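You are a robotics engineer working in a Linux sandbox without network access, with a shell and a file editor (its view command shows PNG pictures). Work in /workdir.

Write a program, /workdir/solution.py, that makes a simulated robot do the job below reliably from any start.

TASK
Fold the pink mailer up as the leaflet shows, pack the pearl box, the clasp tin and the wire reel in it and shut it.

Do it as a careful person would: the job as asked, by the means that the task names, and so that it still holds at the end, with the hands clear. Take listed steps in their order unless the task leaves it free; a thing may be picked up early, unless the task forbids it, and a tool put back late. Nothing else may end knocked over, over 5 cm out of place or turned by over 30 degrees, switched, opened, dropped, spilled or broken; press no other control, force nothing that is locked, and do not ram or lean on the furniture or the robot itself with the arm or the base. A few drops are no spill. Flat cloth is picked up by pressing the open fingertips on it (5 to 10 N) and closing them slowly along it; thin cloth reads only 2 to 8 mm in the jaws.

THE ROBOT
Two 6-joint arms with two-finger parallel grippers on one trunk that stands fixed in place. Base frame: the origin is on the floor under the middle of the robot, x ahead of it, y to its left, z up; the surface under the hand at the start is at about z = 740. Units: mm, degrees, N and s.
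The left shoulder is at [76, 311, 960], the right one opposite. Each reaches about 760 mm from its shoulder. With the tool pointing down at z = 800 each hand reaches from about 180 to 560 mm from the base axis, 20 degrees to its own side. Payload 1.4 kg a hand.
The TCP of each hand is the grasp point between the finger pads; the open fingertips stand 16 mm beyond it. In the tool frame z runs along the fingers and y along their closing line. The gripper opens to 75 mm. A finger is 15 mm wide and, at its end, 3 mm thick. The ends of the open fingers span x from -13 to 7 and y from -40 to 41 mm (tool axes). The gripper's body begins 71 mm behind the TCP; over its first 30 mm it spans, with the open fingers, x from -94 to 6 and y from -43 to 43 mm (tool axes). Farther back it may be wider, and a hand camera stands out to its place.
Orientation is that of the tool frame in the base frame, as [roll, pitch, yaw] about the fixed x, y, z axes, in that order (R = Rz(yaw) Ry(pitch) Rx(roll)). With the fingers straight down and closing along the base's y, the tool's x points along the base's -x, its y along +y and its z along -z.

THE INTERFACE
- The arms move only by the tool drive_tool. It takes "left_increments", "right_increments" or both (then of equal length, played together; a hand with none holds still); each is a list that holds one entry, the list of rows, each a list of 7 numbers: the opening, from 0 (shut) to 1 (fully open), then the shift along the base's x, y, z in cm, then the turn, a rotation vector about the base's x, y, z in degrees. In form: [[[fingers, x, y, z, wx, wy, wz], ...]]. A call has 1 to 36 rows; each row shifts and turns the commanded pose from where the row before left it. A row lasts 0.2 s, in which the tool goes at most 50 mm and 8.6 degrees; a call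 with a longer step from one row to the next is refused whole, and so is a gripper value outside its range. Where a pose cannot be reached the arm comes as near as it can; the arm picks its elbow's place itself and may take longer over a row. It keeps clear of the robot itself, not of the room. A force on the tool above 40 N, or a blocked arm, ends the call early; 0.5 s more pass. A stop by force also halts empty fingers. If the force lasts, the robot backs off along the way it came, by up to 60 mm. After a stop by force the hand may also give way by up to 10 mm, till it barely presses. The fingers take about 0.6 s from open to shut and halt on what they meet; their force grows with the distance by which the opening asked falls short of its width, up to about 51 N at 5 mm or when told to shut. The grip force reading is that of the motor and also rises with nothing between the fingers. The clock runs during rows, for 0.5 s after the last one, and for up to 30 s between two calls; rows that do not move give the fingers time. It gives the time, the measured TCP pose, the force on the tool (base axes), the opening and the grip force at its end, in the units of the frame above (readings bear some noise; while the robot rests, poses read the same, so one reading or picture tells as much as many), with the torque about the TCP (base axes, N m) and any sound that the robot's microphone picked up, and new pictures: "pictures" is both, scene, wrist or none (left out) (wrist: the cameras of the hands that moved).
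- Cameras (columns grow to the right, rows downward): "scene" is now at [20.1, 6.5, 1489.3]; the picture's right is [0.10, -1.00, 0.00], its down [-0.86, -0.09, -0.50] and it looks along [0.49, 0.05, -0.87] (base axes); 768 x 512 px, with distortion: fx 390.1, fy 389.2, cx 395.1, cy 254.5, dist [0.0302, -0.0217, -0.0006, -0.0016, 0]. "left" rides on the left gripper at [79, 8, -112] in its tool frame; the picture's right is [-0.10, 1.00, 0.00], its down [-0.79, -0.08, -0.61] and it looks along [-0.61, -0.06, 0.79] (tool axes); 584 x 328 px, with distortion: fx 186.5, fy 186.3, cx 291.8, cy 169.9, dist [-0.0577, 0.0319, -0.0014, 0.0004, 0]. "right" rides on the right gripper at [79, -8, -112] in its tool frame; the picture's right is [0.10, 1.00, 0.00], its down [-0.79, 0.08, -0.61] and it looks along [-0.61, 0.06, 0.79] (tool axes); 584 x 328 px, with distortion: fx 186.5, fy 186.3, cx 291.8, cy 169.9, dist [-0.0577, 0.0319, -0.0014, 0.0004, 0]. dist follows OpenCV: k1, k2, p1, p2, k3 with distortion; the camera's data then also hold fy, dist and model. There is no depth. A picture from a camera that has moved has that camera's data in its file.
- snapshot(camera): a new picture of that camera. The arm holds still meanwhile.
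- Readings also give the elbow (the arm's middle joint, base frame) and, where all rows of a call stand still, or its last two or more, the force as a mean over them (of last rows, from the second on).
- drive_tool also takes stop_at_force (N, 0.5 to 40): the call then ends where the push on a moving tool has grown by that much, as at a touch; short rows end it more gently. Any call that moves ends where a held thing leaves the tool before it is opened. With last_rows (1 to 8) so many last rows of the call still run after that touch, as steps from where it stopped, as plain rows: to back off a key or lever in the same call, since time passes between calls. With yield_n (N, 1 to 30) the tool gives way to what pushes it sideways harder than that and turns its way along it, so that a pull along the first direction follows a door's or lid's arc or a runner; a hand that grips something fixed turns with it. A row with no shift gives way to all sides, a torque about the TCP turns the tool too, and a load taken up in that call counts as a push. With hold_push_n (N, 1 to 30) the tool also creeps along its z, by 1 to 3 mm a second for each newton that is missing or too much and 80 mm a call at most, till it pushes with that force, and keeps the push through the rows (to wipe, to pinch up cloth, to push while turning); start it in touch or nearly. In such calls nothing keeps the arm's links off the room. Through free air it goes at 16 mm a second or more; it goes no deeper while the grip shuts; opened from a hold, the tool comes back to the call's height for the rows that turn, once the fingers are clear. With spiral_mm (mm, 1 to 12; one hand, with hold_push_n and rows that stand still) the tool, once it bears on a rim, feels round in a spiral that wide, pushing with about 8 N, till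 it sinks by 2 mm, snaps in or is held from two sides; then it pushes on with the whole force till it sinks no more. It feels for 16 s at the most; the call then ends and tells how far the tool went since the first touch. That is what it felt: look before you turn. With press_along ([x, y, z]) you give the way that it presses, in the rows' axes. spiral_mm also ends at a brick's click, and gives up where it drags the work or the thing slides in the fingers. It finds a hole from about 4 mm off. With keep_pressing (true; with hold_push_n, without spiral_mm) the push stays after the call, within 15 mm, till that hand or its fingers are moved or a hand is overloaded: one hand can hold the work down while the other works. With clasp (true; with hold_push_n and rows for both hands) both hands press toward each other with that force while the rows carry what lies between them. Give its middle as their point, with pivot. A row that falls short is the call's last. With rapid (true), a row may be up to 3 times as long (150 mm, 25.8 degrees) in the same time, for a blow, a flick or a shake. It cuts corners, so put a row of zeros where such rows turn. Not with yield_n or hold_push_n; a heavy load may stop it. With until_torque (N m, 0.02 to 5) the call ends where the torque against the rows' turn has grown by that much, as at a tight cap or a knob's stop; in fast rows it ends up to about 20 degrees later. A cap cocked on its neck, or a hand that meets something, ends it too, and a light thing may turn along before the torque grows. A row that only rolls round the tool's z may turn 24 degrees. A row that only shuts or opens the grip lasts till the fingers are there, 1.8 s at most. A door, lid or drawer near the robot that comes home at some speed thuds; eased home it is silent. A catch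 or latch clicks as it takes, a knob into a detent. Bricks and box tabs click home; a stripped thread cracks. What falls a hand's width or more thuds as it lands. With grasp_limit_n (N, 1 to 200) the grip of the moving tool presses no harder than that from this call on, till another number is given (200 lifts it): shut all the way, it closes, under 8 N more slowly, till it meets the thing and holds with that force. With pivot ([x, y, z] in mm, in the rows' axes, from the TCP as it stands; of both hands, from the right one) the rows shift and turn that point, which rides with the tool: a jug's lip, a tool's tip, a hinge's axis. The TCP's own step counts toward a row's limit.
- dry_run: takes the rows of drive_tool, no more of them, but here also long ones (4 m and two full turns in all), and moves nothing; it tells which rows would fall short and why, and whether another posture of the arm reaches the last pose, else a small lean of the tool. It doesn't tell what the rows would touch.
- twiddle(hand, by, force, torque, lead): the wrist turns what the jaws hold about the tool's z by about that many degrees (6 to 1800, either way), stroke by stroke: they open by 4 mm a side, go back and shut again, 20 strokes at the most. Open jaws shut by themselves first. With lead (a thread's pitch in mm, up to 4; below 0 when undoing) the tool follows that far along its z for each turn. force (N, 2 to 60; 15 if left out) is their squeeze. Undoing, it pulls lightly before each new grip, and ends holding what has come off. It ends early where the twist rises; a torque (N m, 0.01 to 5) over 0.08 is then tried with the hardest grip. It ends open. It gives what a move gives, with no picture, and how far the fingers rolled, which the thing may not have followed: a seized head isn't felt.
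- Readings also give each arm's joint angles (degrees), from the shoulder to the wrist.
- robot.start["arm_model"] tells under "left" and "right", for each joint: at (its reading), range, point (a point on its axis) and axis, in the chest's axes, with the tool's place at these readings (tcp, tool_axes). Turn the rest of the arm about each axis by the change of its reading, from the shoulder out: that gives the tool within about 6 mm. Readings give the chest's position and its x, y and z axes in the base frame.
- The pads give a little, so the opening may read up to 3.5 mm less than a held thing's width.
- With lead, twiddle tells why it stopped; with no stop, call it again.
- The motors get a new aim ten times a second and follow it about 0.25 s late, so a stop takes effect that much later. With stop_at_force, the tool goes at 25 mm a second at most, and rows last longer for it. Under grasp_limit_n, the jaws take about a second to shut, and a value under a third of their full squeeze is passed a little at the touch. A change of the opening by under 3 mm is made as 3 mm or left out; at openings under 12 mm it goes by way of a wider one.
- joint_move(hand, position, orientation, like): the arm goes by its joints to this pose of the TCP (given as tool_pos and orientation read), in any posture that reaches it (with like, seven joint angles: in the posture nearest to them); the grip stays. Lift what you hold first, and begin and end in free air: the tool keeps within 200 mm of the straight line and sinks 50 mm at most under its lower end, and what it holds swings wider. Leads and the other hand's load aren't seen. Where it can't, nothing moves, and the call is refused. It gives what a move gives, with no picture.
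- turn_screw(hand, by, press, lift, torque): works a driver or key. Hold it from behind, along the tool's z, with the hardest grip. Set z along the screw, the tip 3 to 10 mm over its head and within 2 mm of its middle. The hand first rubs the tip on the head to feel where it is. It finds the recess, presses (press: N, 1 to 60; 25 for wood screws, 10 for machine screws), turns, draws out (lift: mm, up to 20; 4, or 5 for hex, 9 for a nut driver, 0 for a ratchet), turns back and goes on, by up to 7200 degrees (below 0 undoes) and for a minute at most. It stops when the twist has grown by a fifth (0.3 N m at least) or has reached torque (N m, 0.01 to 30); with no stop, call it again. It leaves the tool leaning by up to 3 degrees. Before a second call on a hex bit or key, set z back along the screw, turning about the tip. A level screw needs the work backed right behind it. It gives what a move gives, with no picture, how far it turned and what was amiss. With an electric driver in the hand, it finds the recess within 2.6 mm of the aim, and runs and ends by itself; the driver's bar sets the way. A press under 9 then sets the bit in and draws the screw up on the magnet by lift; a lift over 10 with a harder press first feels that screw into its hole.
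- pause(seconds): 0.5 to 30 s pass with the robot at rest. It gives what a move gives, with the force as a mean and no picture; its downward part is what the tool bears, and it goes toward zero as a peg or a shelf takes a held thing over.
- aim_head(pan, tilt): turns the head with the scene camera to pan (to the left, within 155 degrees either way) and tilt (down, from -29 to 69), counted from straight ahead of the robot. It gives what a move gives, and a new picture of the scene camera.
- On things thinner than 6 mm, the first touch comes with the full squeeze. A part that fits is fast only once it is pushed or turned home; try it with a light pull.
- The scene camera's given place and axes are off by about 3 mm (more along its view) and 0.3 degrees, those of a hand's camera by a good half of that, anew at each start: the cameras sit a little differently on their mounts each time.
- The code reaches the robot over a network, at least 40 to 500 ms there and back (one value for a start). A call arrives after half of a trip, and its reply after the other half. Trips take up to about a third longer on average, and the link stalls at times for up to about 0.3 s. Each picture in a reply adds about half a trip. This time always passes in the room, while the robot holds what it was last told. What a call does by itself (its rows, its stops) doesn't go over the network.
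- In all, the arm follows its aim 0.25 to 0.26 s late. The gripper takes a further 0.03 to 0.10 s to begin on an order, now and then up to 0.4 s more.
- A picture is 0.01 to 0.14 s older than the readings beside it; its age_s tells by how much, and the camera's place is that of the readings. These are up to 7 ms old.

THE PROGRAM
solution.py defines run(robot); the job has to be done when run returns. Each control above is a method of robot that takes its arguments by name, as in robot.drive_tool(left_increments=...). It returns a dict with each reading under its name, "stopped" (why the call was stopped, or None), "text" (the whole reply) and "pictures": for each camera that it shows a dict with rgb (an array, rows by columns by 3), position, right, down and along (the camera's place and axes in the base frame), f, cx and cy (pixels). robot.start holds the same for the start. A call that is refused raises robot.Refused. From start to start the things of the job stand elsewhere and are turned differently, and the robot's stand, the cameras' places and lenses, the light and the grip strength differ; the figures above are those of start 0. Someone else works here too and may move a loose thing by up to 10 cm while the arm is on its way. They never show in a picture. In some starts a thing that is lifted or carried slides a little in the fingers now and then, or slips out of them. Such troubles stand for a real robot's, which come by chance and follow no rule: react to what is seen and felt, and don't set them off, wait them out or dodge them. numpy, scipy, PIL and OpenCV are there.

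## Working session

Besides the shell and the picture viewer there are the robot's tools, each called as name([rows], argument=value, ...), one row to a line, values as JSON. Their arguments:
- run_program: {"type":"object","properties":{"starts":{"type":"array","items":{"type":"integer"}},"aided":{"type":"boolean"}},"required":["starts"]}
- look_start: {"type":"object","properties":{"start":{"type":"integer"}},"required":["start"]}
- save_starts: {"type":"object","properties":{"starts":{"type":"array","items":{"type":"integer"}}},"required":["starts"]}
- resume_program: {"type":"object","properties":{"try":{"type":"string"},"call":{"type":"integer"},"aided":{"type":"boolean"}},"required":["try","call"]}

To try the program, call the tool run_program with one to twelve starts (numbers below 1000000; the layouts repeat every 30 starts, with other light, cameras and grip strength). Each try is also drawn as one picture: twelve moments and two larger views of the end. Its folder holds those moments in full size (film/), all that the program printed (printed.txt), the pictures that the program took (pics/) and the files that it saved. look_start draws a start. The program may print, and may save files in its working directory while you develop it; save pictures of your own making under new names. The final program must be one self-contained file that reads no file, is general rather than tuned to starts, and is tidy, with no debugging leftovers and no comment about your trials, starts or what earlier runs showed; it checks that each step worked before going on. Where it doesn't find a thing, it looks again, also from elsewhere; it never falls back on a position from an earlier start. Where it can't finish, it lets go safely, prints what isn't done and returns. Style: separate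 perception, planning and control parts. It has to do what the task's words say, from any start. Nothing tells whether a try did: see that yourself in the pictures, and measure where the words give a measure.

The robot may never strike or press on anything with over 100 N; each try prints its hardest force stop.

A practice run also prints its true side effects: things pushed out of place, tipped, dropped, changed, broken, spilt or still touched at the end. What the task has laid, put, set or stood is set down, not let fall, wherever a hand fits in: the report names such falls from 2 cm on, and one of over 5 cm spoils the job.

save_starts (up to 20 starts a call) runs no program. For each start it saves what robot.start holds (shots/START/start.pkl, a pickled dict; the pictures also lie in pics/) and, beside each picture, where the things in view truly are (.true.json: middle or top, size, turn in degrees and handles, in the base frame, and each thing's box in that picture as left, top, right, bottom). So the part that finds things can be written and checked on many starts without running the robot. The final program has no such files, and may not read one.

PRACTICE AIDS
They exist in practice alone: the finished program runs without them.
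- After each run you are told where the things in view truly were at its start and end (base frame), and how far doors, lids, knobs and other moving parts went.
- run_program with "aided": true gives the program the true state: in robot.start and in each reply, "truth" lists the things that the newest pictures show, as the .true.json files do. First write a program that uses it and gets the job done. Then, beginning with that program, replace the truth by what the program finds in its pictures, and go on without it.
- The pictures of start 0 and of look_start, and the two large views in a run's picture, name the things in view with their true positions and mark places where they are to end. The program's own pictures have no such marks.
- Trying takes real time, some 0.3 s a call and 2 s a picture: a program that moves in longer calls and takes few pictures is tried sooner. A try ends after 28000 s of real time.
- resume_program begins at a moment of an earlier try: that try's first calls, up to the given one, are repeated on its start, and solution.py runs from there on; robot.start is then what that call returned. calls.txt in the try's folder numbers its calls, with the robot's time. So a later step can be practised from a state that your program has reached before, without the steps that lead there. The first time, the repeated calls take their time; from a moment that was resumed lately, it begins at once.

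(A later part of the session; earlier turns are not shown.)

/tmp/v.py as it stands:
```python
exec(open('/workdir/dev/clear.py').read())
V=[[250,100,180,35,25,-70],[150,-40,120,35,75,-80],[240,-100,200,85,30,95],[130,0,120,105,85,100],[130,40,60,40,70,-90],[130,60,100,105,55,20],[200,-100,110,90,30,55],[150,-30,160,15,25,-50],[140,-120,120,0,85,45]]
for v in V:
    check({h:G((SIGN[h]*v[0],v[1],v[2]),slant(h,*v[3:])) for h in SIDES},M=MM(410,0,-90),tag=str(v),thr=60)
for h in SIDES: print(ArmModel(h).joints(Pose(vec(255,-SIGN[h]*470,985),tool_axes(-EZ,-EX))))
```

View /tmp/a.png

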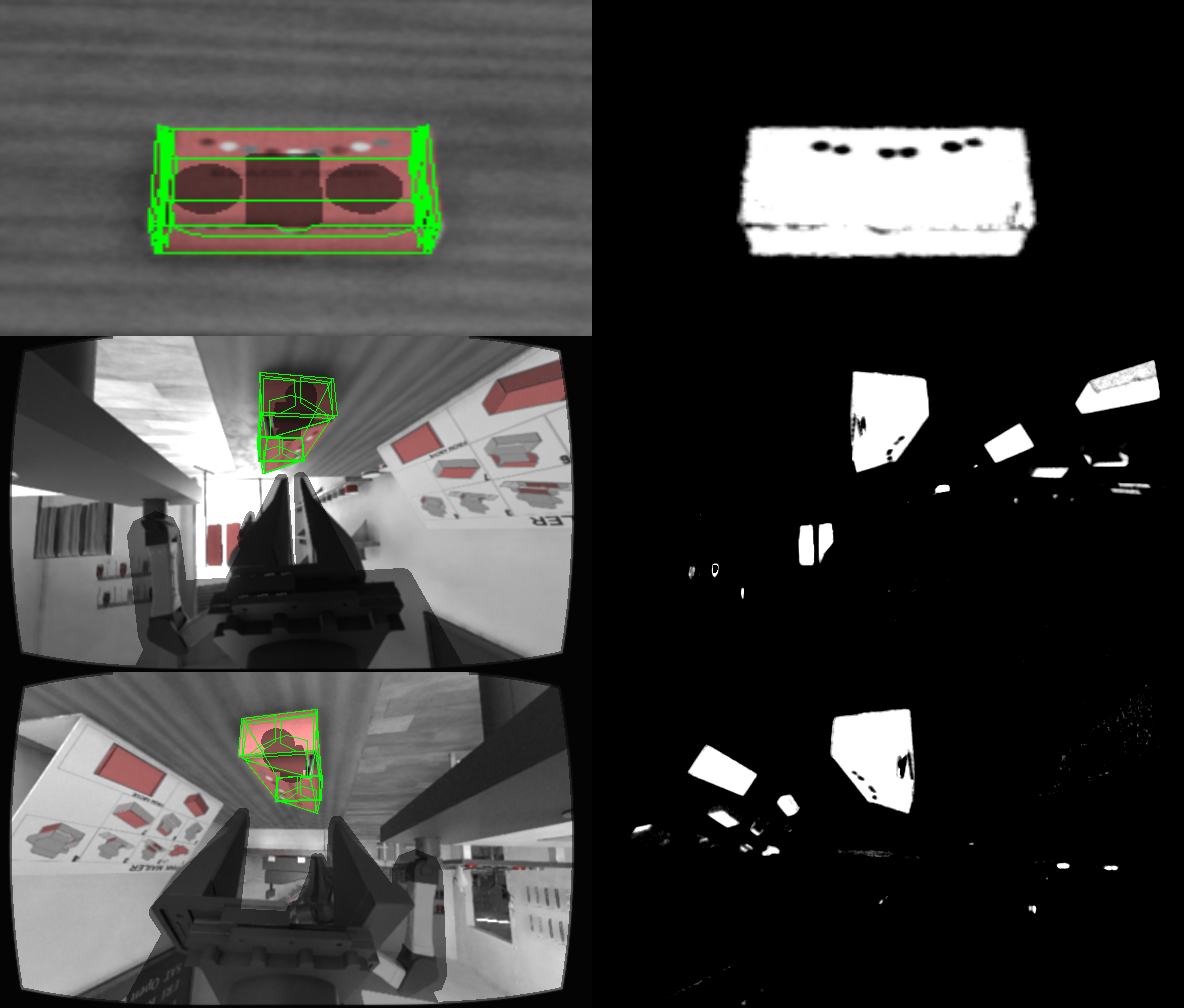

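```bash
cd /workdir && cat dev/ed.py; ls runs | tail -22 | tr '\n' ' '; time python3 dev/replay.py all 130_ 127_start5 126_ 125_ 2>&1 | tail -50
```

```text
def sub(f,a,b):
    s=open(f).read(); assert s.count(a)==1,(f,a,s.count(a)); open(f,'w').write(s.replace(a,b))
def cut(f,a,b,new=''):
    s=open(f).read(); i=s.index(a); j=s.index(b,i); open(f,'w').write(s[:i]+new+s[j:])
A,B,M,D,K,Y,P,C,J=['/workdir/src/'+f for f in ('a_geom.py','b_arm.py','c_mailer.py','d_perception.py','d2_calibration.py','d3_eyes.py','e_planning.py','f_control.py','g_job.py')]
W='/workdir/dev/wrap.py'
119_start21 119_start39 119_start44 119_start46 119_start55 119_start6 120_start46 121_start46 122_start46 123_start46 124_start46 125_start46 126_start46 127_start10 127_start11 127_start12 127_start4 127_start5 127_start7 128_start7 129_start4 130_start4 /130_start4 381 attempt LFE 100/91 2.4s
/130_start4 415 attempt RFE 96/89 2.8s
/130_start4 477 attempt LWT 74/80 LIW 76/99 3.6s
/130_start4 512 attempt RWT 75/83 lid -27/-21 3.5s
/130_start4 569 shut lid -28/-22 1.5s
/130_start4 650 attempt lid 104/70 tuck 80/102 1.3s
/127_start5 374 attempt LFE 98/72 2.6s
/127_start5 398 attempt LFE 106/72 2.5s
/127_start5 426 attempt LFE 97/72 2.8s
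26 looks
real	0m48.251s
user	0m56.158s
sys	0m0.279s
```

```bash
cd /workdir && cat src/f_control.py src/b_arm.py
```

```text
# ======================================================================================
# Control
# ======================================================================================

class Hand:
    """State of one arm: what it was last told and what it last read."""

    MOST_LAG, MOST_TWIST = 90.0, 17.0    # aimed farther off than this, an arm counts as blocked

    def __init__(self, side, reply):
        self.side = side
        self.model = ArmModel(side)
        self.read(reply)
        self.aim, self.trim = self.q.copy(), np.zeros(6)
        self.goal = Goal(self.tip, self.gap)

    def read(self, reply):
        orientation = Rotation.from_euler("xyz", reply[self.side + "_orientation"], degrees=True)
        self.tcp = Pose(vec(*reply[self.side + "_tool_pos"]), orientation.as_matrix())
        self.q = self.model.read_joints(self.tcp)
        self.gap = min(reply[self.side + "_finger_gap"], FULL_GAP)
        self.force = -vec(*reply[self.side + "_force"])
        self.torque = -1000 * vec(*reply[self.side + "_wrist_torque"])

    @property
    def tip(self):
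        return self.model.tip(self.q - UNSEEN_FLEX * (self.aim - self.q))

    def forget_aim(self, loaded=False):
        """After a stop the arm is aimed where it stands; after falling short, where its load shows."""
        slopes = self.model.jacobian(self.q, self.tcp.p)
        wind_up = (np.degrees(slopes[:3].T @ self.force) + slopes[3:].T @ self.torque) / JOINT_STIFFNESS
        self.aim, self.trim = self.q + wind_up * loaded, np.zeros(6)
        self.goal = Goal(self.tip, self.goal.gap)

    def strain(self, q, aim):
        """The lag of an arm at q behind an aim, as a share of what is allowed."""
        lag = self.model.read_tcp(q).inverse() @ self.model.read_tcp(aim)
        return max(np.linalg.norm(lag.p) / self.MOST_LAG, np.linalg.norm(turn_vector(lag.R)) / self.MOST_TWIST)

    def aim_for(self, goal):
        q = self.model.joints(goal.pose)
        wind_up = (1 + UNSEEN_FLEX) * self.model.wind_up(q, goal.force, goal.pose.apply(goal.contact))
        return np.clip(q + wind_up / max(1.0, self.strain(q, q + wind_up)), JOINT_LOW + 2, JOINT_HIGH - 2)


class Motion:
    """Moves the two soft arms along goals for their true fingertips."""

    ROW_TIME, MAX_ROWS = 0.2, 36

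    def __init__(self, robot):
        self.robot = robot
        self.hands = {side: Hand(side, robot.start) for side in SIDES}
        self.reply, self.clicks = robot.start, 0

    def __getitem__(self, side):
        return self.hands[side]

    def _rows(self, hand, aims):
        """Rows of drive_tool that lead through these (joint aim, gap) pairs."""
        rows, before = [], hand.model.read_tcp(hand.aim)
        for q, gap in aims:
            after = hand.model.read_tcp(q)
            shift, spin = after.p - before.p, turn_vector(after.R @ before.R.T)
            parts = int(max(np.linalg.norm(shift) / 48, np.linalg.norm(spin) / 8.4)) + 1
            rows += [[float(v) for v in (gap / FULL_GAP, *shift / parts / 10, *spin / parts)]] * parts
            before = after
        return rows

    def _read(self):
        for hand in self.hands.values():
            hand.read(self.reply)
        self.clicks += (self.reply.get("heard") or "").count("click")

    def wait(self, seconds):
        self.reply = self.robot.pause(seconds=seconds)
        self._read()

    def _play(self, aims, rest=0, **options):
        rows = {side: self._rows(self[side], aims[side]) for side in aims}
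        count = max(len(r) for r in rows.values()) + rest
        for side, r in rows.items():
            r += [[r[-1][0]] + [0.0] * 6] * (count - len(r))
            self[side].aim = aims[side][-1][0]
        for first in range(0, count, self.MAX_ROWS):
            self.reply = self.robot.drive_tool(
                **{side + "_increments": [r[first:first + self.MAX_ROWS]] for side, r in rows.items()},
                **options)
            self._read()
            stopped = self.reply["stopped"]
            if stopped and "left the tool" in stopped:
                return self._go_on(aims, first + int(re.search(r"\d+", stopped)[0]), rest, **options)
            halted = [side for side in SIDES if stopped or side + " hand out of reach" in self.reply["text"]]
            for side in halted:
                self[side].forget_aim(loaded=not stopped)
            if halted:
                raise Setback(stopped or "a pose is out of reach")

    def _go_on(self, aims, done, rest, **options):
        """Card that springs away from the fingers stops the robot; this takes up the rest of the way."""
        remaining = {}
        for side, hand in self.hands.items():
            path = aims.get(side, [(hand.aim, hand.goal.gap)])
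            remaining[side], hand.aim = path[min(done, len(path) - 1):], hand.q
        self._play(remaining, rest, **options)

    def move(self, paths, speed=120.0, rest=0, keep_trim=False, **options):
        """Leads the hands along straight lines through lists of goals, in step with each other."""
        aims = {side: [] for side in paths}
        for index in range(max(len(goals) for goals in paths.values())):
            legs = {side: (self[side].goal, goals[min(index, len(goals) - 1)])
                    for side, goals in paths.items()}
            length = max(max(np.linalg.norm(b.pose.p - a.pose.p),
                             3 * np.linalg.norm(turn_vector(b.pose.R @ a.pose.R.T)),
                             3 * np.linalg.norm(b.force - a.force)) for a, b in legs.values())
            count = int(length / (speed * self.ROW_TIME)) + 1
            for side, (a, b) in legs.items():
                aims[side] += [(self[side].aim_for(a.towards(b, (k + 1) / count)), b.gap)
                               for k in range(count)]
                self[side].goal = b
        for side, path in aims.items():
            hand, old_trim = self[side], self[side].trim
            if not keep_trim:
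                last_leg = path[-1][0] - (path[-3][0] if len(path) > 2 else hand.aim - old_trim)
                hand.trim = JOINT_FRICTION * np.tanh(last_leg / 0.5)
            aims[side] = [(q + old_trim + (hand.trim - old_trim) * (k + 1) / len(path), gap)
                          for k, (q, gap) in enumerate(path)]
        self._play(aims, rest, **options)

    def travel(self, goals, **options):
        """Takes the hands through free air to one goal each, joint by joint."""
        for _ in range(3):
            self._swing(goals, **options)
            astray = [side for side in goals if np.abs(self[side].aim - self[side].q).max() > 1.2]
            for side in astray:
                self[side].forget_aim()
            if not astray:
                return

    def _swing(self, goals, **options):
        ends = {side: self[side].aim_for(goal) for side, goal in goals.items()}
        count = int(max(np.linalg.norm((ends[side] - self[side].aim) * vec(1.4, 1.4, 1.3, 1.2, 1, 1))
                        for side in goals) / 7) + 2
        shares = np.linspace(0, 1, count + 1)[1:]
        shares = (shares + shares ** 2 * (3 - 2 * shares)) / 2
        aims = {}
        for side, goal in goals.items():
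            hand, way = self[side], ends[side] - self[side].aim
            hand.goal, hand.trim = goal, JOINT_FRICTION * np.tanh(way / 0.5)
            aims[side] = [(hand.aim + s * (way + hand.trim), goal.gap) for s in shares]
        self._play(aims, **options)

    def settle(self, *sides, tolerance=1.2, tries=3, ignore=None):
        """Trims the aims till the fingertips are at their goals, but for the direction `ignore`."""
        for _ in range(tries):
            aims = {}
            for side in sides:
                hand = self[side]
                tip, goal = hand.tip, hand.goal.pose
                miss, twist = goal.p - tip.p, turn_vector(goal.R @ tip.R.T)
                if ignore is not None:
                    miss = miss - ignore * (miss @ ignore)
                step = hand.model.joints(Pose(tip.p + miss, goal.R)) - hand.model.joints(tip)
                step /= max(1.0, np.abs(step).max() / 4)
                if (max(np.linalg.norm(miss), np.linalg.norm(twist)) > tolerance
                        and hand.strain(hand.q, hand.aim + step) < 1.06):
                    hand.trim = hand.trim + step
                    aims[side] = [(hand.aim + step / 2, hand.goal.gap), (hand.aim + step, hand.goal.gap)]
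            if not aims:
                return
            self._play(aims)

    def land(self, side, goal):
        """Goes the last bit from where the hand truly is, making up for its sag."""
        hand = self[side]
        hand.goal = replace(hand.goal, pose=hand.tip)
        hand.trim = hand.aim - hand.aim_for(hand.goal)
        self.move({side: [goal]}, speed=30, keep_trim=True)

    def set_gap(self, gaps, limit=None):
        """Opens or shuts the fingers where the hands stand, and waits for them."""
        for side, gap in gaps.items():
            self[side].goal = replace(self[side].goal, gap=gap)
        options = {} if limit is None else {"grasp_limit_n": limit}
        self._play({side: [(self[side].aim, gap)] for side, gap in gaps.items()}, rest=3, **options)


class Hands:
    """Both hands at work on the mailer, with goals given in its frame."""

    STUCK = 22.0

    def __init__(self, motion):
        self.motion, self.frame, self.hold = motion, WORK_PLACE, None

    def tip(self, side):
        return self.frame.inverse() @ self.motion[side].tip

    def move_both(self, paths, **options):
        self.motion.move({side: [goal.seen_from(self.frame) for goal in goals]
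                          for side, goals in paths.items()}, **options)

    def move(self, side, goals, **options):
        self.move_both({side: goals}, **options)

    def travel(self, goals):
        self.motion.travel({side: goal.seen_from(self.frame) for side, goal in goals.items()})

    def approach(self, side, way, tolerance=2.0):
        """Travels to the first goal of a way and follows the rest of it."""
        self.travel({side: way[0]})
        self.move(side, way[1:])
        self.motion.settle(side, tolerance=tolerance)

    def rest(self, place, sides=SIDES):
        """Takes to their resting places those hands that are not there yet."""
        goals = {side: place(side).opened(self.motion[side].goal.gap) for side in sides
                 if np.linalg.norm(self.motion[side].tip.p - place(side).pose.p) > 20}
        if goals:
            self.motion.travel(goals)

    def bear_on(self, side, goal):
        """Touches down gently before it presses with the goal's force."""
        self.move(side, [goal.pushing(2 * unit(goal.force))], speed=30, keep_trim=True)
        self.move(side, [goal], speed=70, keep_trim=True)

    def press_down(self, hold):
        """Lands the hand that hovers at the start of the hold's way."""
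        self.move(hold.side, hold.way[1:])
        self.motion.settle(hold.side, tolerance=2)
        self.hold = hold
        self.bear_on(hold.side, hold.goal)

    def push(self, goals, **options):
        """Moves the free hand, with the holding one braced against its force, unless it sticks."""
        holder, side = self.hold.side, OTHER[self.hold.side]
        for part in np.array_split(goals, (len(goals) + 2) // 3):
            self.move_both({side: part, holder: [bracing(self.hold, goal) for goal in part]}, **options)
            if np.linalg.norm(self.tip(side).p - part[-1].pose.p) > self.STUCK:
                raise Setback("the card does not give way")

    def push_harder(self, side, progress, enough, step=0.7, most=15):
        """Adds to a hand's force bit by bit, till the card has yielded enough or is about to."""
        hand, before = self.motion[side], progress(self.tip(side))
        for _ in np.arange(0, most, step):
            now = progress(self.tip(side))
            if now + 1.5 * (now - before) > enough:
                return
            harder, before = hand.goal.pushing(hand.goal.force + step * unit(hand.goal.force)), now
            self.motion.move({side: [harder]}, keep_trim=True, rest=5)

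    def let_go(self):
        hold, self.hold = self.hold, None
        slack = Goal(Pose(self.tip(hold.side).p, hold.goal.pose.R))
        self.move(hold.side, [slack, slack.opened(hold.way[-1].gap)], speed=100, rest=2)
        self.move(hold.side, hold.way[::-1], speed=100)

    def withdraw(self):
        """After a setback: eases off, draws the hands back the way that they point, and rests them."""
        holder = self.hold and self.hold.side
        for side in sorted(SIDES, key=lambda s: s == holder):
            hand = self.motion[side]
            slack = Goal(hand.tip, min(FULL_GAP, hand.gap + 14) * (hand.gap > 1))
            with suppress(Setback):
                if side == holder:
                    self.let_go()
                elif np.linalg.norm(slack.pose.p - self.frame.p) < 400:
                    self.motion.move({side: [slack]}, rest=2)
                    self.motion.move({side: [slack.backed(25).shifted(z=5), slack.backed(75).shifted(z=30)]})
            with suppress(Setback):
                self.rest(gate, [side])


# ======================================================================================
# Model of an arm
# ======================================================================================

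JOINT_LOW = vec(-148, -88, 20, -88, 2, -118)
JOINT_HIGH = vec(173, 118, 175, 88, 178, 118)
JOINT_STIFFNESS = vec(80, 80, 80, 10, 10, 10) * 1000 * np.pi / 180    # N mm per degree
JOINT_FRICTION = vec(0.12, 0.37, 0.22, 0.29, 0.27, 0.2)                # degrees of lag
UNSEEN_FLEX = 0.06    # share of a joint's wind-up that lies beyond its motor's reading
UPPER_ARM, FOREARM, WRIST_LINK = 264.0, vec(-60, 0, 245), 74.0
WRIST_TO_TCP = vec(44.2, 0, 166.2)
TCP_TO_TIP = Pose(vec(3, 0, 15))
FULL_GAP = 75.0


SPHERE = np.array([unit(v) for v in product((-1, 0, 1), repeat=3) if any(v)])
TRUNK = np.array(list(product((-100, 158), (-380, 380), (878, 895))), float)


def padded(points, radius):
    """Points whose convex hull is that of the given ones, grown by a radius."""
    return (np.array(points, float)[:, None] + radius * SPHERE).reshape(-1, 3)


class ArmModel:
    """Kinematics of one arm, as its motors read it and as it truly stands.

    The errors are six joint offsets, the shift and tilt of the arm's foot, and the
    shift and tilt of the hand camera on its mount.
    """

    ERROR_SPREAD = vec(1.2, 2, 2.5, 3, 2, 2, 5, 5, 4, 0.8, 0.8, 1.7, 1.7, 2.2, 0.2, 0.2)

    def __init__(self, side):
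        self.sign = SIGN[side]
        self.foot = vec(60, -300 * self.sign, 960)
        self.errors = np.zeros(16)

    def chain(self, q):
        """Points on the six joint axes, the axes, and the TCP's pose."""
        R = turn(EZ * self.sign * q[0])
        shoulder, pitch_axis = self.foot + 20 * R[:, 0], R[:, 1]
        R = R @ turn(EY * q[1])
        elbow = shoulder + UPPER_ARM * R[:, 2]
        R = R @ turn(EY * q[2])
        wrist = elbow + R @ FOREARM
        R = R @ turn(EY * q[3])
        knuckle, swing_axis = wrist + WRIST_LINK * R[:, 2], self.sign * R[:, 0]
        R = R @ turn(EX * self.sign * (q[4] - 90)) @ turn(EZ * self.sign * q[5])
        points = np.array([self.foot, shoulder, elbow, wrist, knuckle, knuckle])
        axes = np.array([self.sign * EZ, pitch_axis, pitch_axis, pitch_axis, swing_axis,
                         self.sign * R[:, 2]])
        return points, axes, Pose(knuckle + R @ WRIST_TO_TCP, R)

    def read_tcp(self, q):
        return self.chain(q)[2]

    def read_joints(self, tcp):
        """Joint angles for a TCP pose as it is read; a pose too far off gives a straight elbow."""
        knuckle = tcp.p - tcp.R @ WRIST_TO_TCP - self.foot
        heading = np.degrees(np.arctan2(knuckle[1], knuckle[0]))
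        plane = turn(EZ * heading)
        along = plane.T @ tcp.R[:, 2]
        pitch = np.degrees(np.arctan2(along[0], along[2])) % 360
        swing = -np.degrees(np.arcsin(np.clip(along[1], -1, 1)))
        wrist = plane.T @ knuckle - 20 * EX - WRIST_LINK * vec(sin(pitch), 0, cos(pitch))
        forearm = np.linalg.norm(FOREARM)
        bend = np.arccos(np.clip((wrist @ wrist - UPPER_ARM ** 2 - forearm ** 2)
                                 / (2 * UPPER_ARM * forearm), -1, 1))
        shoulder = np.degrees(np.arctan2(wrist[0], wrist[2])
                              - np.arctan2(forearm * np.sin(bend), UPPER_ARM + forearm * np.cos(bend)))
        elbow = np.degrees(bend + np.arctan2(-FOREARM[0], FOREARM[2]))
        roll = (plane @ turn(EY * pitch) @ turn(EX * swing)).T @ tcp.R
        return vec(self.sign * heading, shoulder, elbow, pitch - shoulder - elbow,
                   90 + self.sign * swing, self.sign * np.degrees(np.arctan2(roll[1, 0], roll[0, 0])))

    def footing(self, errors):
        tilt = turn([errors[9], errors[10], 0])
        return Pose(self.foot + errors[6:9] - tilt @ self.foot, tilt)

    def tip(self, q, errors=None):
        """True pose of the point between the fingertips at these joint readings."""
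        errors = self.errors if errors is None else errors
        return self.footing(errors) @ self.read_tcp(q + errors[:6]) @ TCP_TO_TIP

    def joints(self, tip):
        """Joint readings at which the fingertips truly have this pose."""
        tcp = self.footing(self.errors).inverse() @ tip @ TCP_TO_TIP.inverse()
        return self.read_joints(tcp) - self.errors[:6]

    def camera(self, q, mount, errors=None):
        """True pose of the hand camera, whose given pose in the tool's frame is mount."""
        errors = self.errors if errors is None else errors
        true_mount = Pose(mount.p + errors[11:14], mount.R @ turn([errors[14], errors[15], 0]))
        return self.tip(q, errors) @ TCP_TO_TIP.inverse() @ true_mount

    def bodies(self, q, gap, margin):
        """Convex hulls round the two fingers, the gripper's body, and the parts behind it."""
        points, axes, _ = self.chain(q + self.errors[:6])
        _, shoulder, elbow, wrist, knuckle, _ = self.footing(self.errors).apply(points)
        hand = [padded([(x, side * (gap / 2 + y), z) for y, x, z in
                        ((0, 4, 0), (0, -5, 0), (3, 4, 0), (3, -5, 0), (0, 4, -87), (0, -88, -87),
                         (19, 4, -87), (19, -88, -87))], margin) for side in (-1, 1)]
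        hand += [padded(list(product((-97, 3), (-46, 46), (-117, -87))), margin),
                 padded([(-47, 0, -130), (-47, 0, -215)], 34 + margin),
                 padded([(0, 0, -150), (76, -8 * self.sign, -138)], 24 + margin)]
        swing_motor = knuckle - self.sign * axes[4] * 85
        return [self.tip(q).apply(part) for part in hand] + [
            padded(ends, radius + margin) for ends, radius in
            (((knuckle, swing_motor), 40), ((knuckle, wrist), 48), ((wrist, elbow), 58), ((elbow, shoulder), 58))]

    def margin(self, tip):
        """Degrees that the joints have left to their limits at this pose."""
        q = self.joints(tip)
        return min((q - JOINT_LOW).min(), (JOINT_HIGH - q).min())

    def jacobian(self, q, point):
        """Shift of a point on the tool (mm) and turn of the tool per degree of each joint."""
        points, axes, _ = self.chain(q)
        return np.vstack([np.radians(np.cross(axes, point - points)).T, axes.T])

    def wind_up(self, q, force, point):
        """How far the soft joints must be aimed past q to exert this force at this point."""
        return np.degrees(self.jacobian(q, point)[:3].T @ force) / JOINT_STIFFNESS
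```

```bash
cd /workdir && cat src/e_planning.py
```

```text
# ======================================================================================
# Planning: goals for the fingertips, in the mailer's frame unless said otherwise
# ======================================================================================

@dataclass
class Goal:
    """Where the fingertips are to be, how far apart, and the force that they are to exert.

    The force acts at `contact`, a point in the frame of the fingertips.
    """
    pose: Pose
    gap: float = 0.0
    force: np.ndarray = field(default_factory=lambda: np.zeros(3))
    contact: np.ndarray = field(default_factory=lambda: np.zeros(3))

    def towards(self, other, share):
        return Goal(self.pose.towards(other.pose, share), other.gap,
                    self.force + share * (other.force - self.force),
                    self.contact + share * (other.contact - self.contact))

    def seen_from(self, frame):
        """This goal, given in a frame, in the coordinates that the frame is given in."""
        return replace(self, pose=frame @ self.pose, force=frame.R @ self.force)

    def shifted(self, x=0.0, y=0.0, z=0.0):
        return Goal(self.pose.shifted(vec(x, y, z)), self.gap)

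    def backed(self, distance):
        return self.shifted(*-distance * self.pose.R[:, 2])

    def opened(self, gap):
        return Goal(self.pose, gap)

    def pushing(self, force):
        return replace(self, force=force)


def slant(side, azimuth, elevation, roll=0.0):
    """Tool orientation for work on the mailer.

    The fingers point towards the lid at azimuth 0 and inward from the hand's own side at 90,
    and elevation tips them down. At roll 0 the jaws close level, with the camera underneath.
    """
    ahead = vec(-SIGN[side] * sin(azimuth), cos(azimuth), 0)
    beside = vec(-SIGN[side] * cos(azimuth), -sin(azimuth), 0)
    below = -ahead * sin(elevation) - EZ * cos(elevation)
    return tool_axes(ahead * cos(elevation) - EZ * sin(elevation), below * cos(roll) + beside * sin(roll))


def reach(side, outward, y, z, *angles):
    """A goal so far out on the hand's own side, with the tool slanted by the angles."""
    return Goal(Pose(vec(SIGN[side] * outward, y, z), slant(side, *angles)))


def bearing_down(axes, press, lean=0.1):
    """A downward force that leans a little along the fingers, so that they do not slide back."""
    return press * (lean * unit(axes[:, 2] * vec(1, 1, 0)) - EZ)


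def panel_pose(name, angles):
    return Mailer(None).folded(angles).placements()[name]


def crease_moment(name, angle, rest=0.0, set_share=0.6):
    """Moment (N mm) to hold a crease that rested at `rest` and takes a set as it is bent farther."""
    width = np.ptp(PANELS[name].outline @ PANELS[name].axis)
    return 0.026 * width * max(0, angle - max(rest, set_share * (angle - 12)))


# ---- Places to wait and to look from ------------------------------------------------

TIPPING_PLACE, WORK_PLACE = on_table(425, -25, -110), on_table(440, 0, -90)
CURLING_PLACE = on_table(428, 0, -90)
FIRST_VIEWS = [(250, 100, 180, 35, 25, -70), (150, -40, 120, 35, 75, -80),
               (240, -100, 200, 85, 30, 95), (130, 0, 120, 105, 85, 100)]
CLOSE_VIEWS = [(130, 40, 60, 40, 70, -90), (130, 60, 100, 105, 55, 20), (200, -100, 110, 90, 30, 55),
               (150, -30, 160, 15, 25, -50), (140, -120, 120, 0, 85, 45)]


def clear_of_table(side):
    """In the robot's frame: high up and out of the scene camera's way."""
    return Goal(Pose(vec(255, -470 * SIGN[side], 985), tool_axes(-EZ, -EX)))


def gate(side):
    """In the robot's frame: beside the standing lid, with the hand camera on the box."""
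    return reach(side, 200, -50, 190, 75, 45).seen_from(WORK_PLACE)


def viewpoint(side, view):
    """In the robot's frame: a pose from which the hand camera sees the flat blank."""
    return reach(side, *view).opened(FULL_GAP).seen_from(on_table(410, 0, -90))


# ---- Sliding the blank on the table -------------------------------------------------

OUTER_SPOTS = [(f"{side} {name}", vec(SIGN[side] * x, y, CARD)) for side in SIDES for name, x, y in
               (("front ear", 120, -88), ("back ear", 120, 88), ("lid wing", 110, 185),
                ("outer wall", 130, -20), ("outer wall", 130, 0), ("outer wall", 130, 20))]
OTHER_SPOTS = [(name, vec(sign * x, y, CARD)) for sign in (-1, 1) for name, x, y in
               (("front wall", 40, -88), ("base", 40, 0), ("back wall", 40, 88), ("lid", 35, 175), ("tuck", 45, 255))
               ] + [(side + " inner wall", vec(SIGN[side] * 198, 0, CARD)) for side in SIDES]


def square_place(table):
    """Where the blank lies for lifting its front wall and side walls."""
    return on_table(max(395, table.edge + 80), 0, -90)


def lifting_place(table):
    """Where the right hand can take the lid by its wing."""
    return on_table(max(400, table.edge + 112), -85, -128)


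def short_of_leaflet(mailer, frame, table):
    """The frame, drawn towards the robot as far as the mailer needs to stay clear of the leaflet."""
    return frame.shifted(-EX * max(0, mailer.placed(frame).corners()[:, 0].max() - table.leaflet + 16))


def slide_frames(mailer, target, table, share=1.0, count=6):
    """The mailer's frames along a share of its way to a target."""
    middle, start = vec(0, 50, 0), mailer.frame
    frames = [start]
    for s in np.linspace(0, share, count)[1:]:
        R = start.towards(target, s).R
        frame = Pose((1 - s) * start.apply(middle) + s * target.apply(middle) - R @ middle, R)
        frames.append(short_of_leaflet(mailer, frame, table))
    return frames


def heading_from(model, point):
    return np.degrees(np.arctan2(point[1] - model.foot[1], point[0] - model.foot[0]))


def pointing(heading, elevation):
    ahead = vec(cos(heading), sin(heading), 0)
    return tool_axes(ahead * cos(elevation) - EZ * sin(elevation), -ahead)


def ease(model, pose):
    """How comfortably an arm takes a pose: clear of its joint limits and of the robot's trunk."""
    q = model.joints(pose)
    nearest = min(pose.apply(vec(76, 0, -127))[0], model.chain(q)[0][4][0])
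    return min(model.margin(pose), q[2] - 40, (nearest - 180) / 3)


def slide_tracks(model, spots, frames, table, elevations):
    """The tracks that one hand can follow with a spot of the blank, as (elevation, poses).

    A slanted finger digs in if it is pushed ahead, so it then points inward, across its way.
    """
    for spot in spots:
        points = np.array([frame.apply(spot) for frame in frames])
        if max(table.edge + 28, 280) < points[:, 0].min() and points[:, 0].max() < table.leaflet - 90:
            straight, (x, y, _) = heading_from(model, points.mean(0)), points[-1] - points[0]
            headings = sorted((straight, straight + 45 * model.sign),
                              key=lambda heading: max(0.5 * np.hypot(x, y), x * cos(heading) + y * sin(heading)))
            for elevation, heading in product(elevations, headings):
                poses = [Pose(p, pointing(heading if elevation < 70 else straight, elevation)) for p in points]
                if min(ease(model, pose) for pose in poses) > 12:
                    yield elevation, poses
                    break


def plan_slide(models, mailer, target, table):
    """In the robot's frame: poses of two fingertips that drag the blank as far as they can, or None."""
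    poses = mailer.placements()
    spots = [spot for name, spot in OUTER_SPOTS + OTHER_SPOTS * int(mailer.angles["back wall"] < 10)
             if poses[name].apply(spot)[2] < 3 * CARD]
    elevations = (88, 80, 72, 64) if mailer.angles["back wall"] < 65 else (56, 62, 50)
    for share in (1, 0.8, 0.65, 0.5, 0.4, 0.3, 0.2):
        frames = slide_frames(mailer, target, table, share)
        pairs = [(min(left_elevation, right_elevation) + 0.1 * min(np.linalg.norm(left[0].p - right[0].p), 300),
                  {LEFT: left, RIGHT: right})
                 for (left_elevation, left), (right_elevation, right)
                 in product(*(list(slide_tracks(models[side], spots, frames, table, elevations))
                              for side in SIDES))
                 if min(a.p[1] - b.p[1] for a, b in zip(left, right)) > 170]
        if pairs:
            return max(pairs, key=lambda pair: pair[0])[1]
    return None


def dragging(poses, press=5.0, friction=0.7):
    """Goals that come down on the first pose and pull the card through the others."""
    ways = np.gradient([pose.p for pose in poses], axis=0)
    pulls = [press * (friction * way / max(np.linalg.norm(way), 1.5) - EZ) for way in ways]
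    return [Goal(poses[0]).shifted(z=-1), Goal(poses[0], 0, -press * EZ)] + [
        Goal(pose, 0, pull) for pose, pull in zip(poses, pulls)]


# ---- Raising a flat flap ------------------------------------------------------------

class Pinch:
    """One fingertip bears on the card behind a crease, and the other swings the flap's edge up."""

    PRESS, PULL, SQUEEZE, BEHIND, SWING = 20.0, 5.0, 11, 7.0, (8, 16, 25, 34, 44)

    def __init__(self, side, name, spot, azimuth, elevation):
        self.side, self.name, self.panel = side, name, PANELS[name]
        self.span = self.panel.length + self.BEHIND
        self.gap = min(FULL_GAP, self.span + 8)
        middle = vec(*spot, 0) + self.panel.outward * (self.gap / 2 - self.BEHIND)
        self.upright = Goal(Pose(middle, slant(side, azimuth, elevation)), self.gap)
        self.inner = EY * np.sign(self.upright.pose.R[:, 1] @ -self.panel.outward)
        self.force = bearing_down(self.upright.pose.R, self.PRESS, 0.15)

    def start(self, inward=0.0):
        """The open jaws on the table, tilted so that the outer fingertip is sure to touch it."""
        pose = self.upright.pose.shifted(-inward * self.panel.outward)
        return Goal(pose.turned(-4 * self.panel.axis, pose.p), self.gap)

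    def landed(self, start):
        return replace(start, force=self.force - 0.6 * self.PULL * self.panel.outward,
                       contact=0.33 * self.inner * self.gap)

    def swung(self, landed, angle, width, load=1.0, share=1.0):
        """The jaws turned about the inner fingertip, from the pose in which they have landed."""
        R, finger = turn(self.panel.axis * angle) @ landed.R, self.inner * width / 2
        pose = Pose(landed.apply(self.inner * self.gap / 2) - R @ finger, R)
        return Goal(pose, self.panel.length - 14, load * (self.force - self.PULL * self.panel.outward), share * finger)

    def release(self, landed, width, gap):
        eased = self.swung(landed, 0.7 * self.SWING[-1], width, 0.25)
        free = eased.opened(gap)
        return [eased, free, free.shifted(z=3), free.backed(30).shifted(z=8),
                self.upright.opened(gap).shifted(z=75)]


FRONT_PINCH = Pinch(RIGHT, "front wall", (40, -56.5), 90, 65)
WING_PINCH = Pinch(RIGHT, "right lid wing", (87, 190), 0, 50)
HEM_PINCHES = [Pinch(side, side + " inner wall", (168.1 * SIGN[side], 0), 0, 68) for side in SIDES]


# ---- Holding the base down ----------------------------------------------------------

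@dataclass
class Hold:
    """A hand's hold on the mailer, and the way by which it comes and goes."""
    side: str
    goal: Goal
    way: list


def floor_hold(side, outward, y, angles, way):
    """Shut fingertips that press on the base; the way is given as offsets from them."""
    spot = reach(side, outward, y, CARD, *angles)
    return Hold(side, spot.pushing(bearing_down(spot.pose.R, 15)),
                [spot.shifted(SIGN[side] * out, back, up) for out, back, up in way + [(0, 0, 6)]])


LIFT_HOLD = floor_hold(LEFT, -15, -12, (5, 53, -85), [(0, -15, 77)])
BACK_HOLD = floor_hold(LEFT, 0, -14, (12, 35, 90), [(0, 0, 77)])
FRONT_HOLD = floor_hold(LEFT, 78, 25, (77, 51, -25), [(40, -25, 110), (5, -5, 50)])
SIDE_HOLDS = {side: floor_hold(side, 58, -9, (14, 62, 12), [(10, -30, 110), (0, -5, 50)]) for side in SIDES}


def bracing(hold, push):
    """The holding hand's goal while the other one pushes: it takes up what friction does not."""
    level, down = push.force * vec(1, 1, 0), max(0, -push.force[2])
    size = max(np.linalg.norm(level), 1e-6)
    return hold.goal.pushing(hold.goal.force * max(0.65, 1 - down / 30)
                             - 0.8 * level * max(0, size - 0.35 * down) / size)


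# ---- Back and front walls -----------------------------------------------------------

def lifting(wall, wing=None, gap=0.0, rest=None):
    """The right jaws on the lid's wing, which they bend back flat as they raise the back wall.

    They push through the lid's crease, so that only the wall's crease is bent.
    """
    wing = np.interp(wall, (0, 50, 102), (33, 12, -15)) if wing is None else wing
    poses = Mailer(None).folded({"back wall": wall, "right lid wing": wing}).placements()
    jaws = poses["right lid wing"] @ Pose(vec(121, 188, 0),
                                          tool_axes(-vec(cos(20), sin(20), 0), vec(sin(20), -cos(20), 0)))
    moment = 0 if rest is None else crease_moment("back wall", wall + 8, rest) + 25 * cos(wall)
    return Goal(jaws, gap, poses["lid"].R[:, 2] * moment / WALL,
                jaws.inverse().apply(poses["lid"].apply(vec(50, HALF_DEPTH + WALL, 0))))


def behind_back_wall(angle, rest):
    """The fingertip on the outer face of the back wall, turned so as to meet it end on at last."""
    def at(*values):
        return np.interp(angle, (40, 62, 90, 105, 120, 135, 150), values)

    axes = slant(RIGHT, at(82, 92, 110, 119, 126, 134, 141), at(21, 21, 23, 28, 36, 46, 55), 90)
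    wall = panel_pose("back wall", {"back wall": angle})
    moment = (crease_moment("back wall", angle, rest, 0.55) + 25 * cos(angle) * (angle > rest)
              + 18 * max(0, angle - 140))
    return Goal(Pose(wall.apply(vec(70, HALF_DEPTH + 55, -4)), axes), 0, wall.R[:, 2] * moment / 55)


def back_wall_under(tip):
    """The angle of the back wall, if a fingertip at this pose touches its outer face."""
    _, y, z = tip.p - vec(0, HALF_DEPTH, CARD / 2)
    return np.degrees(np.arctan2(z, y) + np.arctan2(4, np.hypot(y, z)))


def way_behind_back_wall(angle):
    """From the side, through the notch between the ear and the lid's wing."""
    wall, goal = panel_pose("back wall", {"back wall": angle}), behind_back_wall(min(angle, 72), angle)
    return [Goal(Pose(wall.apply(vec(outward, HALF_DEPTH + radius, -behind)), goal.pose.R))
            for outward, radius, behind in ((185, 80, 12), (125, 70, 21), (70, 55, 17))]


def on_front_edge(angle, rest):
    """The finger's flank under the edge of the front wall, which clings to it as it goes up."""
    wall = panel_pose("front wall", {"front wall": angle})
    edge = wall.apply(vec(-32, -HALF_DEPTH - WALL, -1.5))
    force = (np.interp(angle, (35, 60), (1.5, 0)) * EY
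             + wall.R[:, 2] * crease_moment("front wall", angle, rest) / WALL)
    return Goal(Pose(edge + vec(0, 1, -min(14, edge[2] - 7.5)), slant(RIGHT, 52, 47, -62)), 0,
                force - 0.25 * force[1] * EX)


def under_front_wall(angle, rest):
    """The fingertip on the outer face of the front wall, turned so as to meet it end on."""
    def at(*values):
        return np.interp(angle, (45, 75, 100, 150), values)

    wall = panel_pose("front wall", {"front wall": angle})
    point = wall.apply(vec(-33, -HALF_DEPTH - at(44, 48, 50, 50), -at(13, 6, 3, 3)))
    axes = slant(RIGHT, at(45, 32, 28, 28), at(38, 29, 26, 38), at(0, 10, 20, 35))
    force = wall.R[:, 2] * (crease_moment("front wall", angle, rest) + 25 * max(0, angle - 137)) / 50
    return Goal(Pose(point, axes), 0, force - 0.25 * force[1] * EX)


def behind_ear(side, end, wall, angle, rest=0.0):
    name, stages = f"{side} {end} ear", (0, 45, 90, 120, 152)
    first, last = {BACK: (vec(88, 36, 60), vec(12, 42, 10)), FRONT: (vec(35, 42, -15), vec(88, 46, 5))}[end]
    ear = panel_pose(name, {end + " wall": wall, name: angle})
    height = np.interp(angle, stages, (10, 15, 24, 17, 10))
    force = ear.R[:, 2] * crease_moment(name, angle, rest) / 43
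    force[2] += 0 if rest else np.interp(angle, stages, (0, 0.4, 0, -1.2, -1.8))
    return Goal(Pose(ear.apply(vec(SIGN[side] * 138, END_SIGN[end] * (HALF_DEPTH + height), -5)),
                     slant(side, *first + (last - first) * np.clip(angle / 152, 0, 1))), 0, force)


def way_behind_ear(side, end, wall, angle):
    start = behind_ear(side, end, wall, min(angle - 20, -30)).shifted(y=0.75 * END_SIGN[end] * max(0, -angle - 24))
    return [start.shifted(SIGN[side] * 50, 0, 60), start.shifted(SIGN[side] * 25, 0, 8), start]


def righting(side, end, angle):
    """A fingertip on the front wall, or a finger's flank round the corner of the back wall."""
    outward, angles, past = {BACK: (96, (62, 21, 90), 11), FRONT: (70, (35, 48, -10), 0)}[end]
    wall, axes = panel_pose(end + " wall", {end + " wall": angle}), slant(side, *angles)
    point = wall.apply(vec(SIGN[side] * outward, END_SIGN[end] * (HALF_DEPTH + 47), -5.5))
    return Goal(Pose(point + past * axes[:, 2], axes), 0, wall.R[:, 2] * 0.8 * (angle > 85))


def before_wing(side, angle):
    """A fingertip on the inner face of a wing of the standing lid."""
    wing = panel_pose(side + " lid wing", {"back wall": 87, side + " lid wing": angle})
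    return Goal(Pose(wing.apply(vec(SIGN[side] * 127, 181.5, 5)), slant(side, 35, 40)))


# ---- Side walls ---------------------------------------------------------------------

# Outer wall's angle, angle of the two creases beyond it, the inner fingertip's distance from
# the last crease, gap, elevation, lean towards the lid, and the force outward and upward.
ROLL_STAGES = np.array([
    (8, 24, 45, 0, 30, 0, 0, 0.4), (30, 37, 43, 0, 28, 0, -0.5, 0.2), (50, 44, 38, 0, 24, 4, -0.8, 0),
    (53, 46, 36, 15, 23, 5, -0.8, 0), (55, 48, 36, 30, 22, 6, -0.8, 0), (58, 51, 36, 45, 21, 7, -0.9, 0),
    (60, 54, 37, 58, 20, 8, -1, -0.3), (70, 75, 39, 58, 32, 18, -1.2, -1), (78, 100, 42, 54, 60, 30, -1.2, -1.5),
    (85, 125, 44, 48, 81, 30, -1.5, -2), (88, 138, 46, 42, 86, 30, -1.8, -2.3), (89, 150, 48, 35, 89, 30, -2, -2.5),
    (90, 155, 51, 33, 90, 30, -2, -3.5)])


def rolling(side, outer, bend, distance, gap, elevation, lean, outward, upward):
    """The jaws astride a side wall as it is rolled over its ears."""
    s, top = SIGN[side], max(0, bend - 18 * max(0, 1 - bend / 70)) / 2
    inner = panel_pose(side + " inner wall",
                       {side + " outer wall": outer, side + " wall top": top, side + " inner wall": bend - top})
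    axes = turn(EX * lean) @ slant(side, np.interp(elevation, (30, 70), (78, 90)), elevation, 90)
    across = axes[:, 1] * np.sign(axes[:, 1] @ vec(-s * sin(elevation), 0, cos(elevation)))
    point = inner.apply(vec(s * (168.1 + distance), -8, -CARD / 2))
    return Goal(Pose(point - across * gap / 2, axes), gap, vec(s * outward, 0, upward))


def rolled(side, gap):
    return rolling(side, 90, 180, 48, 10, 90, 30, 0, 0).opened(gap)


def plan_roll(side, outer, bend):
    """The way to a side wall that stands at these angles, and the goals that roll it up from there.

    A wall that has been bent before is raised first, so that its inner half passes over the ears.
    """
    if outer + bend < 110:
        way = [reach(side, outward, -8, z, 78, 30, 90) for outward, z in ((255, 70), (245, 8))]
        return way, [reach(side, 217, -8, 8, 78, 30, 90)] + [rolling(side, *stage) for stage in ROLL_STAGES]

    def astride(outer, bend, wider=0.0):
        totals = ROLL_STAGES[:, :2].sum(1)
        distance, gap, *slope, _, upward = (np.interp(max(152, outer + bend), totals, c) for c in ROLL_STAGES.T[2:])
        return rolling(side, outer, bend, distance, gap + wider, *slope, 0, upward * (bend > loose))

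    loose = min(bend - 25, 130)
    entry = astride(outer, loose, 8)
    return [entry.backed(65), entry], [astride(88, angle) for angle in np.linspace(loose, 155, 6)]


def on_wall_top(side, down=0.0):
    return reach(side, 92, -5, 68, 78, 30, 90).pushing(-down * EZ)


def locked_side(side):
    return {f"{side} {name}": angle for name, angle in
            (("back ear", 90), ("front ear", 90), ("outer wall", 90), ("wall top", 81), ("inner wall", 98))}


# ---- The lid ------------------------------------------------------------------------

TRAY = {"back wall": 88, "front wall": 88, **locked_side(LEFT), **locked_side(RIGHT)}


def lid_lean(mailer):
    """How far the lid is lowered, as if the back wall stood as it does in TRAY."""
    return mailer.angles["lid"] + mailer.angles["back wall"] - TRAY["back wall"]


def lid_poses(lean, tuck=0.0, wing=88.0):
    angles = {"lid": lean, "tuck": tuck, "left lid wing": wing, "right lid wing": wing}
    return Mailer(None).folded({**TRAY, **angles}).placements()


def front_wall_grip(side, gap=0.0):
    return reach(side, 38, -57, 40, 90, 55).opened(gap)


def curling(lean, tuck, gap=0.0, loaded=False):
    """The right jaws on the tuck's corner."""
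    poses = lid_poses(lean, tuck)
    lid = poses["lid"]
    jaws = poses["tuck"] @ Pose(vec(62, 267, 0), tool_axes(-vec(sin(68), cos(68), 0), vec(-cos(68), sin(68), 0)))
    moment = 4.3 * (tuck - 0.6 * max(0, tuck - 12)) - 4.5 * (lean + 0.6 * max(0, -lean - 12))
    return Goal(jaws, gap, -lid.R[:, 2] * moment / 109.5 * loaded, jaws.inverse().apply(lid.apply(vec(10, 229, 0))))


def way_onto_tuck(lean, tuck):
    """For a lid that leans back out of reach, the jaws stay short of it and open wider."""
    short = np.clip((-lean - 10) / 2, 0, 9)
    start = curling(lean + short, tuck, 38 + 4 * short)
    entry = start.backed(75).pose
    return [Goal(entry.turned(-7 * EZ, entry.p), start.gap), start]


def wing_grip(side, wing, lean, gap=0.0, down=0.0):
    s = SIGN[side]
    jaws = Pose(vec(s * 127, 193.5, 0), tool_axes(vec(-s, -1, 0), vec(s, -1, 0)))
    return Goal(lid_poses(lean, wing=wing)[side + " lid wing"] @ jaws, gap, -down * EZ)


def folding_wing(side, wing, lean, frame):
    """In the robot's frame: the jaws fold a wing square to the lid, and take the box to WORK_PLACE."""
    return [wing_grip(side, wing + share * (89 - wing), np.interp(share, (0, 0.3, 0.7, 1), (lean, 0, 3, 11)),
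                      down=1).seen_from(frame.towards(WORK_PLACE, share)) for share in np.linspace(0, 1, 7)[1:]]


def on_ridge(lean, down=0.0):
    """The half open right jaws over the tuck's crease, which cannot slip out from between them."""
    point = lid_poses(lean)["lid"].apply(vec(15, 229, -CARD / 2))
    return Goal(Pose(point + vec(0, -1, np.interp(lean, (35, 60), (3, -3))), slant(RIGHT, 88, 56)), 22, -down * EZ)


def astride_ridge(lean, tuck, down=0.0, wide=False):
    """The right jaws across the tuck's crease, one on the tuck and one on the lid."""
    poses = lid_poses(lean, tuck)
    front = poses["tuck"].apply(vec(10, 270, -CARD / 2))
    span = poses["lid"].apply(vec(10, 173, -CARD / 2)) - front
    gap, tilt = (74, -10) if wide else (np.linalg.norm(span), np.degrees(np.arctan2(span[2], span[1])))
    axes = turn(EX * tilt) @ slant(RIGHT, 90, 60)
    return Goal(Pose(front + vec(0, cos(tilt), sin(tilt)) * gap / 2 - 2 * axes[:, 2], axes), gap, -down * EZ)


def tucking(lean, tuck):
    """The jaws curl the tuck in behind the front wall while they lower the lid."""
    high = min(lean + 3, 56)
    return [astride_ridge(lean + 3, tuck + 10, 1, True), astride_ridge(max(high, 44), 86, 2, True)] + [
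        astride_ridge(max(high, angle), *stage) for angle, *stage in
        ((48, 94, 2.5), (50, 106, 3.5), (51, 120, 4), (59, 120, 4), (68, 117, 4.5))]


def off_tuck(lean, down=0.0):
    """One of the open jaws keeps the lid down, and the other has let the tuck spring to the front wall."""
    axes, gap = turn(EX * 7) @ slant(RIGHT, 90, 60), 72
    spot = lid_poses(lean)["lid"].apply(vec(10, 173, -CARD / 2))
    return Goal(Pose(spot - vec(0, cos(7), sin(7)) * gap / 2 - 2 * axes[:, 2], axes), gap, -down * EZ)


def on_lid(lean, down=0.0):
    point = lid_poses(lean)["lid"].apply(vec(0, 211.5, -CARD / 2))
    return Goal(Pose(point + 3 * EZ, slant(RIGHT, 70, 68)), 0, -down * EZ)


# ---- The things to be packed --------------------------------------------------------

OPEN_GAP = 68.0


@dataclass
class Grasp:
    """In the robot's frame: a way to take an item, and how awkward it is."""
    pose: Pose
    elevation: float
    cost: float


def around_item(spot, axes, floor):
    """The fingertips' pose when the jaws are round the middle of an item."""
    return Pose(vec(spot[0], spot[1], floor + ITEM_HEIGHT / 2) + 5 * axes[:, 2], axes)


def packing_elevation(item):
    return 74 if item.round else 57


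def plan_grasp(model, item, elevations=(90, 82, 74, 66, 57, 50, 45), leans=(0, -6, 6, -12, 12)):
    """The easiest grasp of an item as it lies, or None. The jaws square up a box that is askew."""
    if item.round:
        turns = [(heading_from(model, item.pose.p) + by, 0.05 * abs(by)) for by in range(-90, 91, 30)]
    else:
        turns = [(yaw_of(item.pose) + end + by, 0.9 * abs(by)) for end in (0, 180) for by in range(-24, 25, 12)]
    grasps = []
    for (heading, cost), elevation, lean in product(turns, elevations, leans):
        axes = turn(lean * vec(cos(heading), sin(heading), 0)) @ pointing(heading, elevation)
        pose = around_item(item.pose.p, axes, TABLE_Z + 0.45 * abs(lean))
        room = 8 + min(ease(model, pose), ease(model, pose.shifted(60 * EZ)))
        if room > 0:
            cost += 2 * abs(lean) + 0.1 * abs(elevation - 70) + 2 * max(0, 15 - room)
            grasps.append(Grasp(pose, elevation, cost))
    return min(grasps, key=lambda grasp: grasp.cost, default=None)


def plan_packing_grasp(model, item):
    """A grasp that leaves the item level when the hand reaches into the box."""
    return plan_grasp(model, item, [packing_elevation(item)], [0])


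def packing_hands(items):
    """The round things go to one end of the box each, and the other one between them."""
    round_ones = sorted((item for item in items if item.round), key=lambda item: -item.pose.p[1])
    return {**{item.name: LEFT if item.pose.p[1] > 0 else RIGHT for item in items},
            **{item.name: side for item, side in zip(round_ones, SIDES)}}


def packing_way(side, item):
    """The way into the box, past the standing lid, down to the item's place."""
    if item.round:
        axes = turn(EX * 11) @ slant(side, 90, packing_elevation(item))
        place = around_item((SIGN[side] * (item.width / 2 + 29), 2), axes, CARD + 4.4)
    else:
        place = around_item((0, 5), slant(side, 0, packing_elevation(item)), CARD)
    return [Goal(place).shifted(SIGN[side] * outward - place.p[0] * (outward > 0), y, z) for outward, y, z in
            ((250, -40, 60), (160, -35, 85), (0, -25, 85), (0, -6, 55), (0, 0, 18), (0, 0, 1))]


def working_area(mailer, table):
    """In the robot's frame: the part of the table that the mailer or a hand will sweep."""
    frames = slide_frames(mailer, square_place(table), table, count=16) + [lifting_place(table), WORK_PLACE]
    points = [mailer.placed(frame).corners() for frame in frames]
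    points.append(WORK_PLACE.apply(list(product((-365, 365), (-150, 110), [0]))))
    return cv2.convexHull(np.vstack(points)[:, :2].astype(np.float32))


def room_from(area, point):
    return -cv2.pointPolygonTest(area, (float(point[0]), float(point[1])), True)


def plan_parking(model, item, others, area, table):
    """In the robot's frame: the best spot outside the working area to set an item down, or None."""
    spots = []
    for spot in table_grid(np.arange(280, 620, 20.0), np.arange(-560, 561, 20.0)).reshape(-1, 3):
        room = min([room_from(area, spot) - 55] + [np.linalg.norm(spot - other.pose.p) - 95 for other in others])
        if room > 0 and table.holds(spot, 45):
            pose = around_item(spot, pointing(heading_from(model, spot), packing_elevation(item)), TABLE_Z)
            comfort = min(ease(model, pose), ease(model, pose.shifted(60 * EZ)))
            if comfort > 4:
                spots.append((np.linalg.norm(spot - item.pose.p) - 8 * min(comfort, 16) - min(room, 25), spot))
    return min(spots, key=lambda entry: entry[0])[1] if spots else None
```

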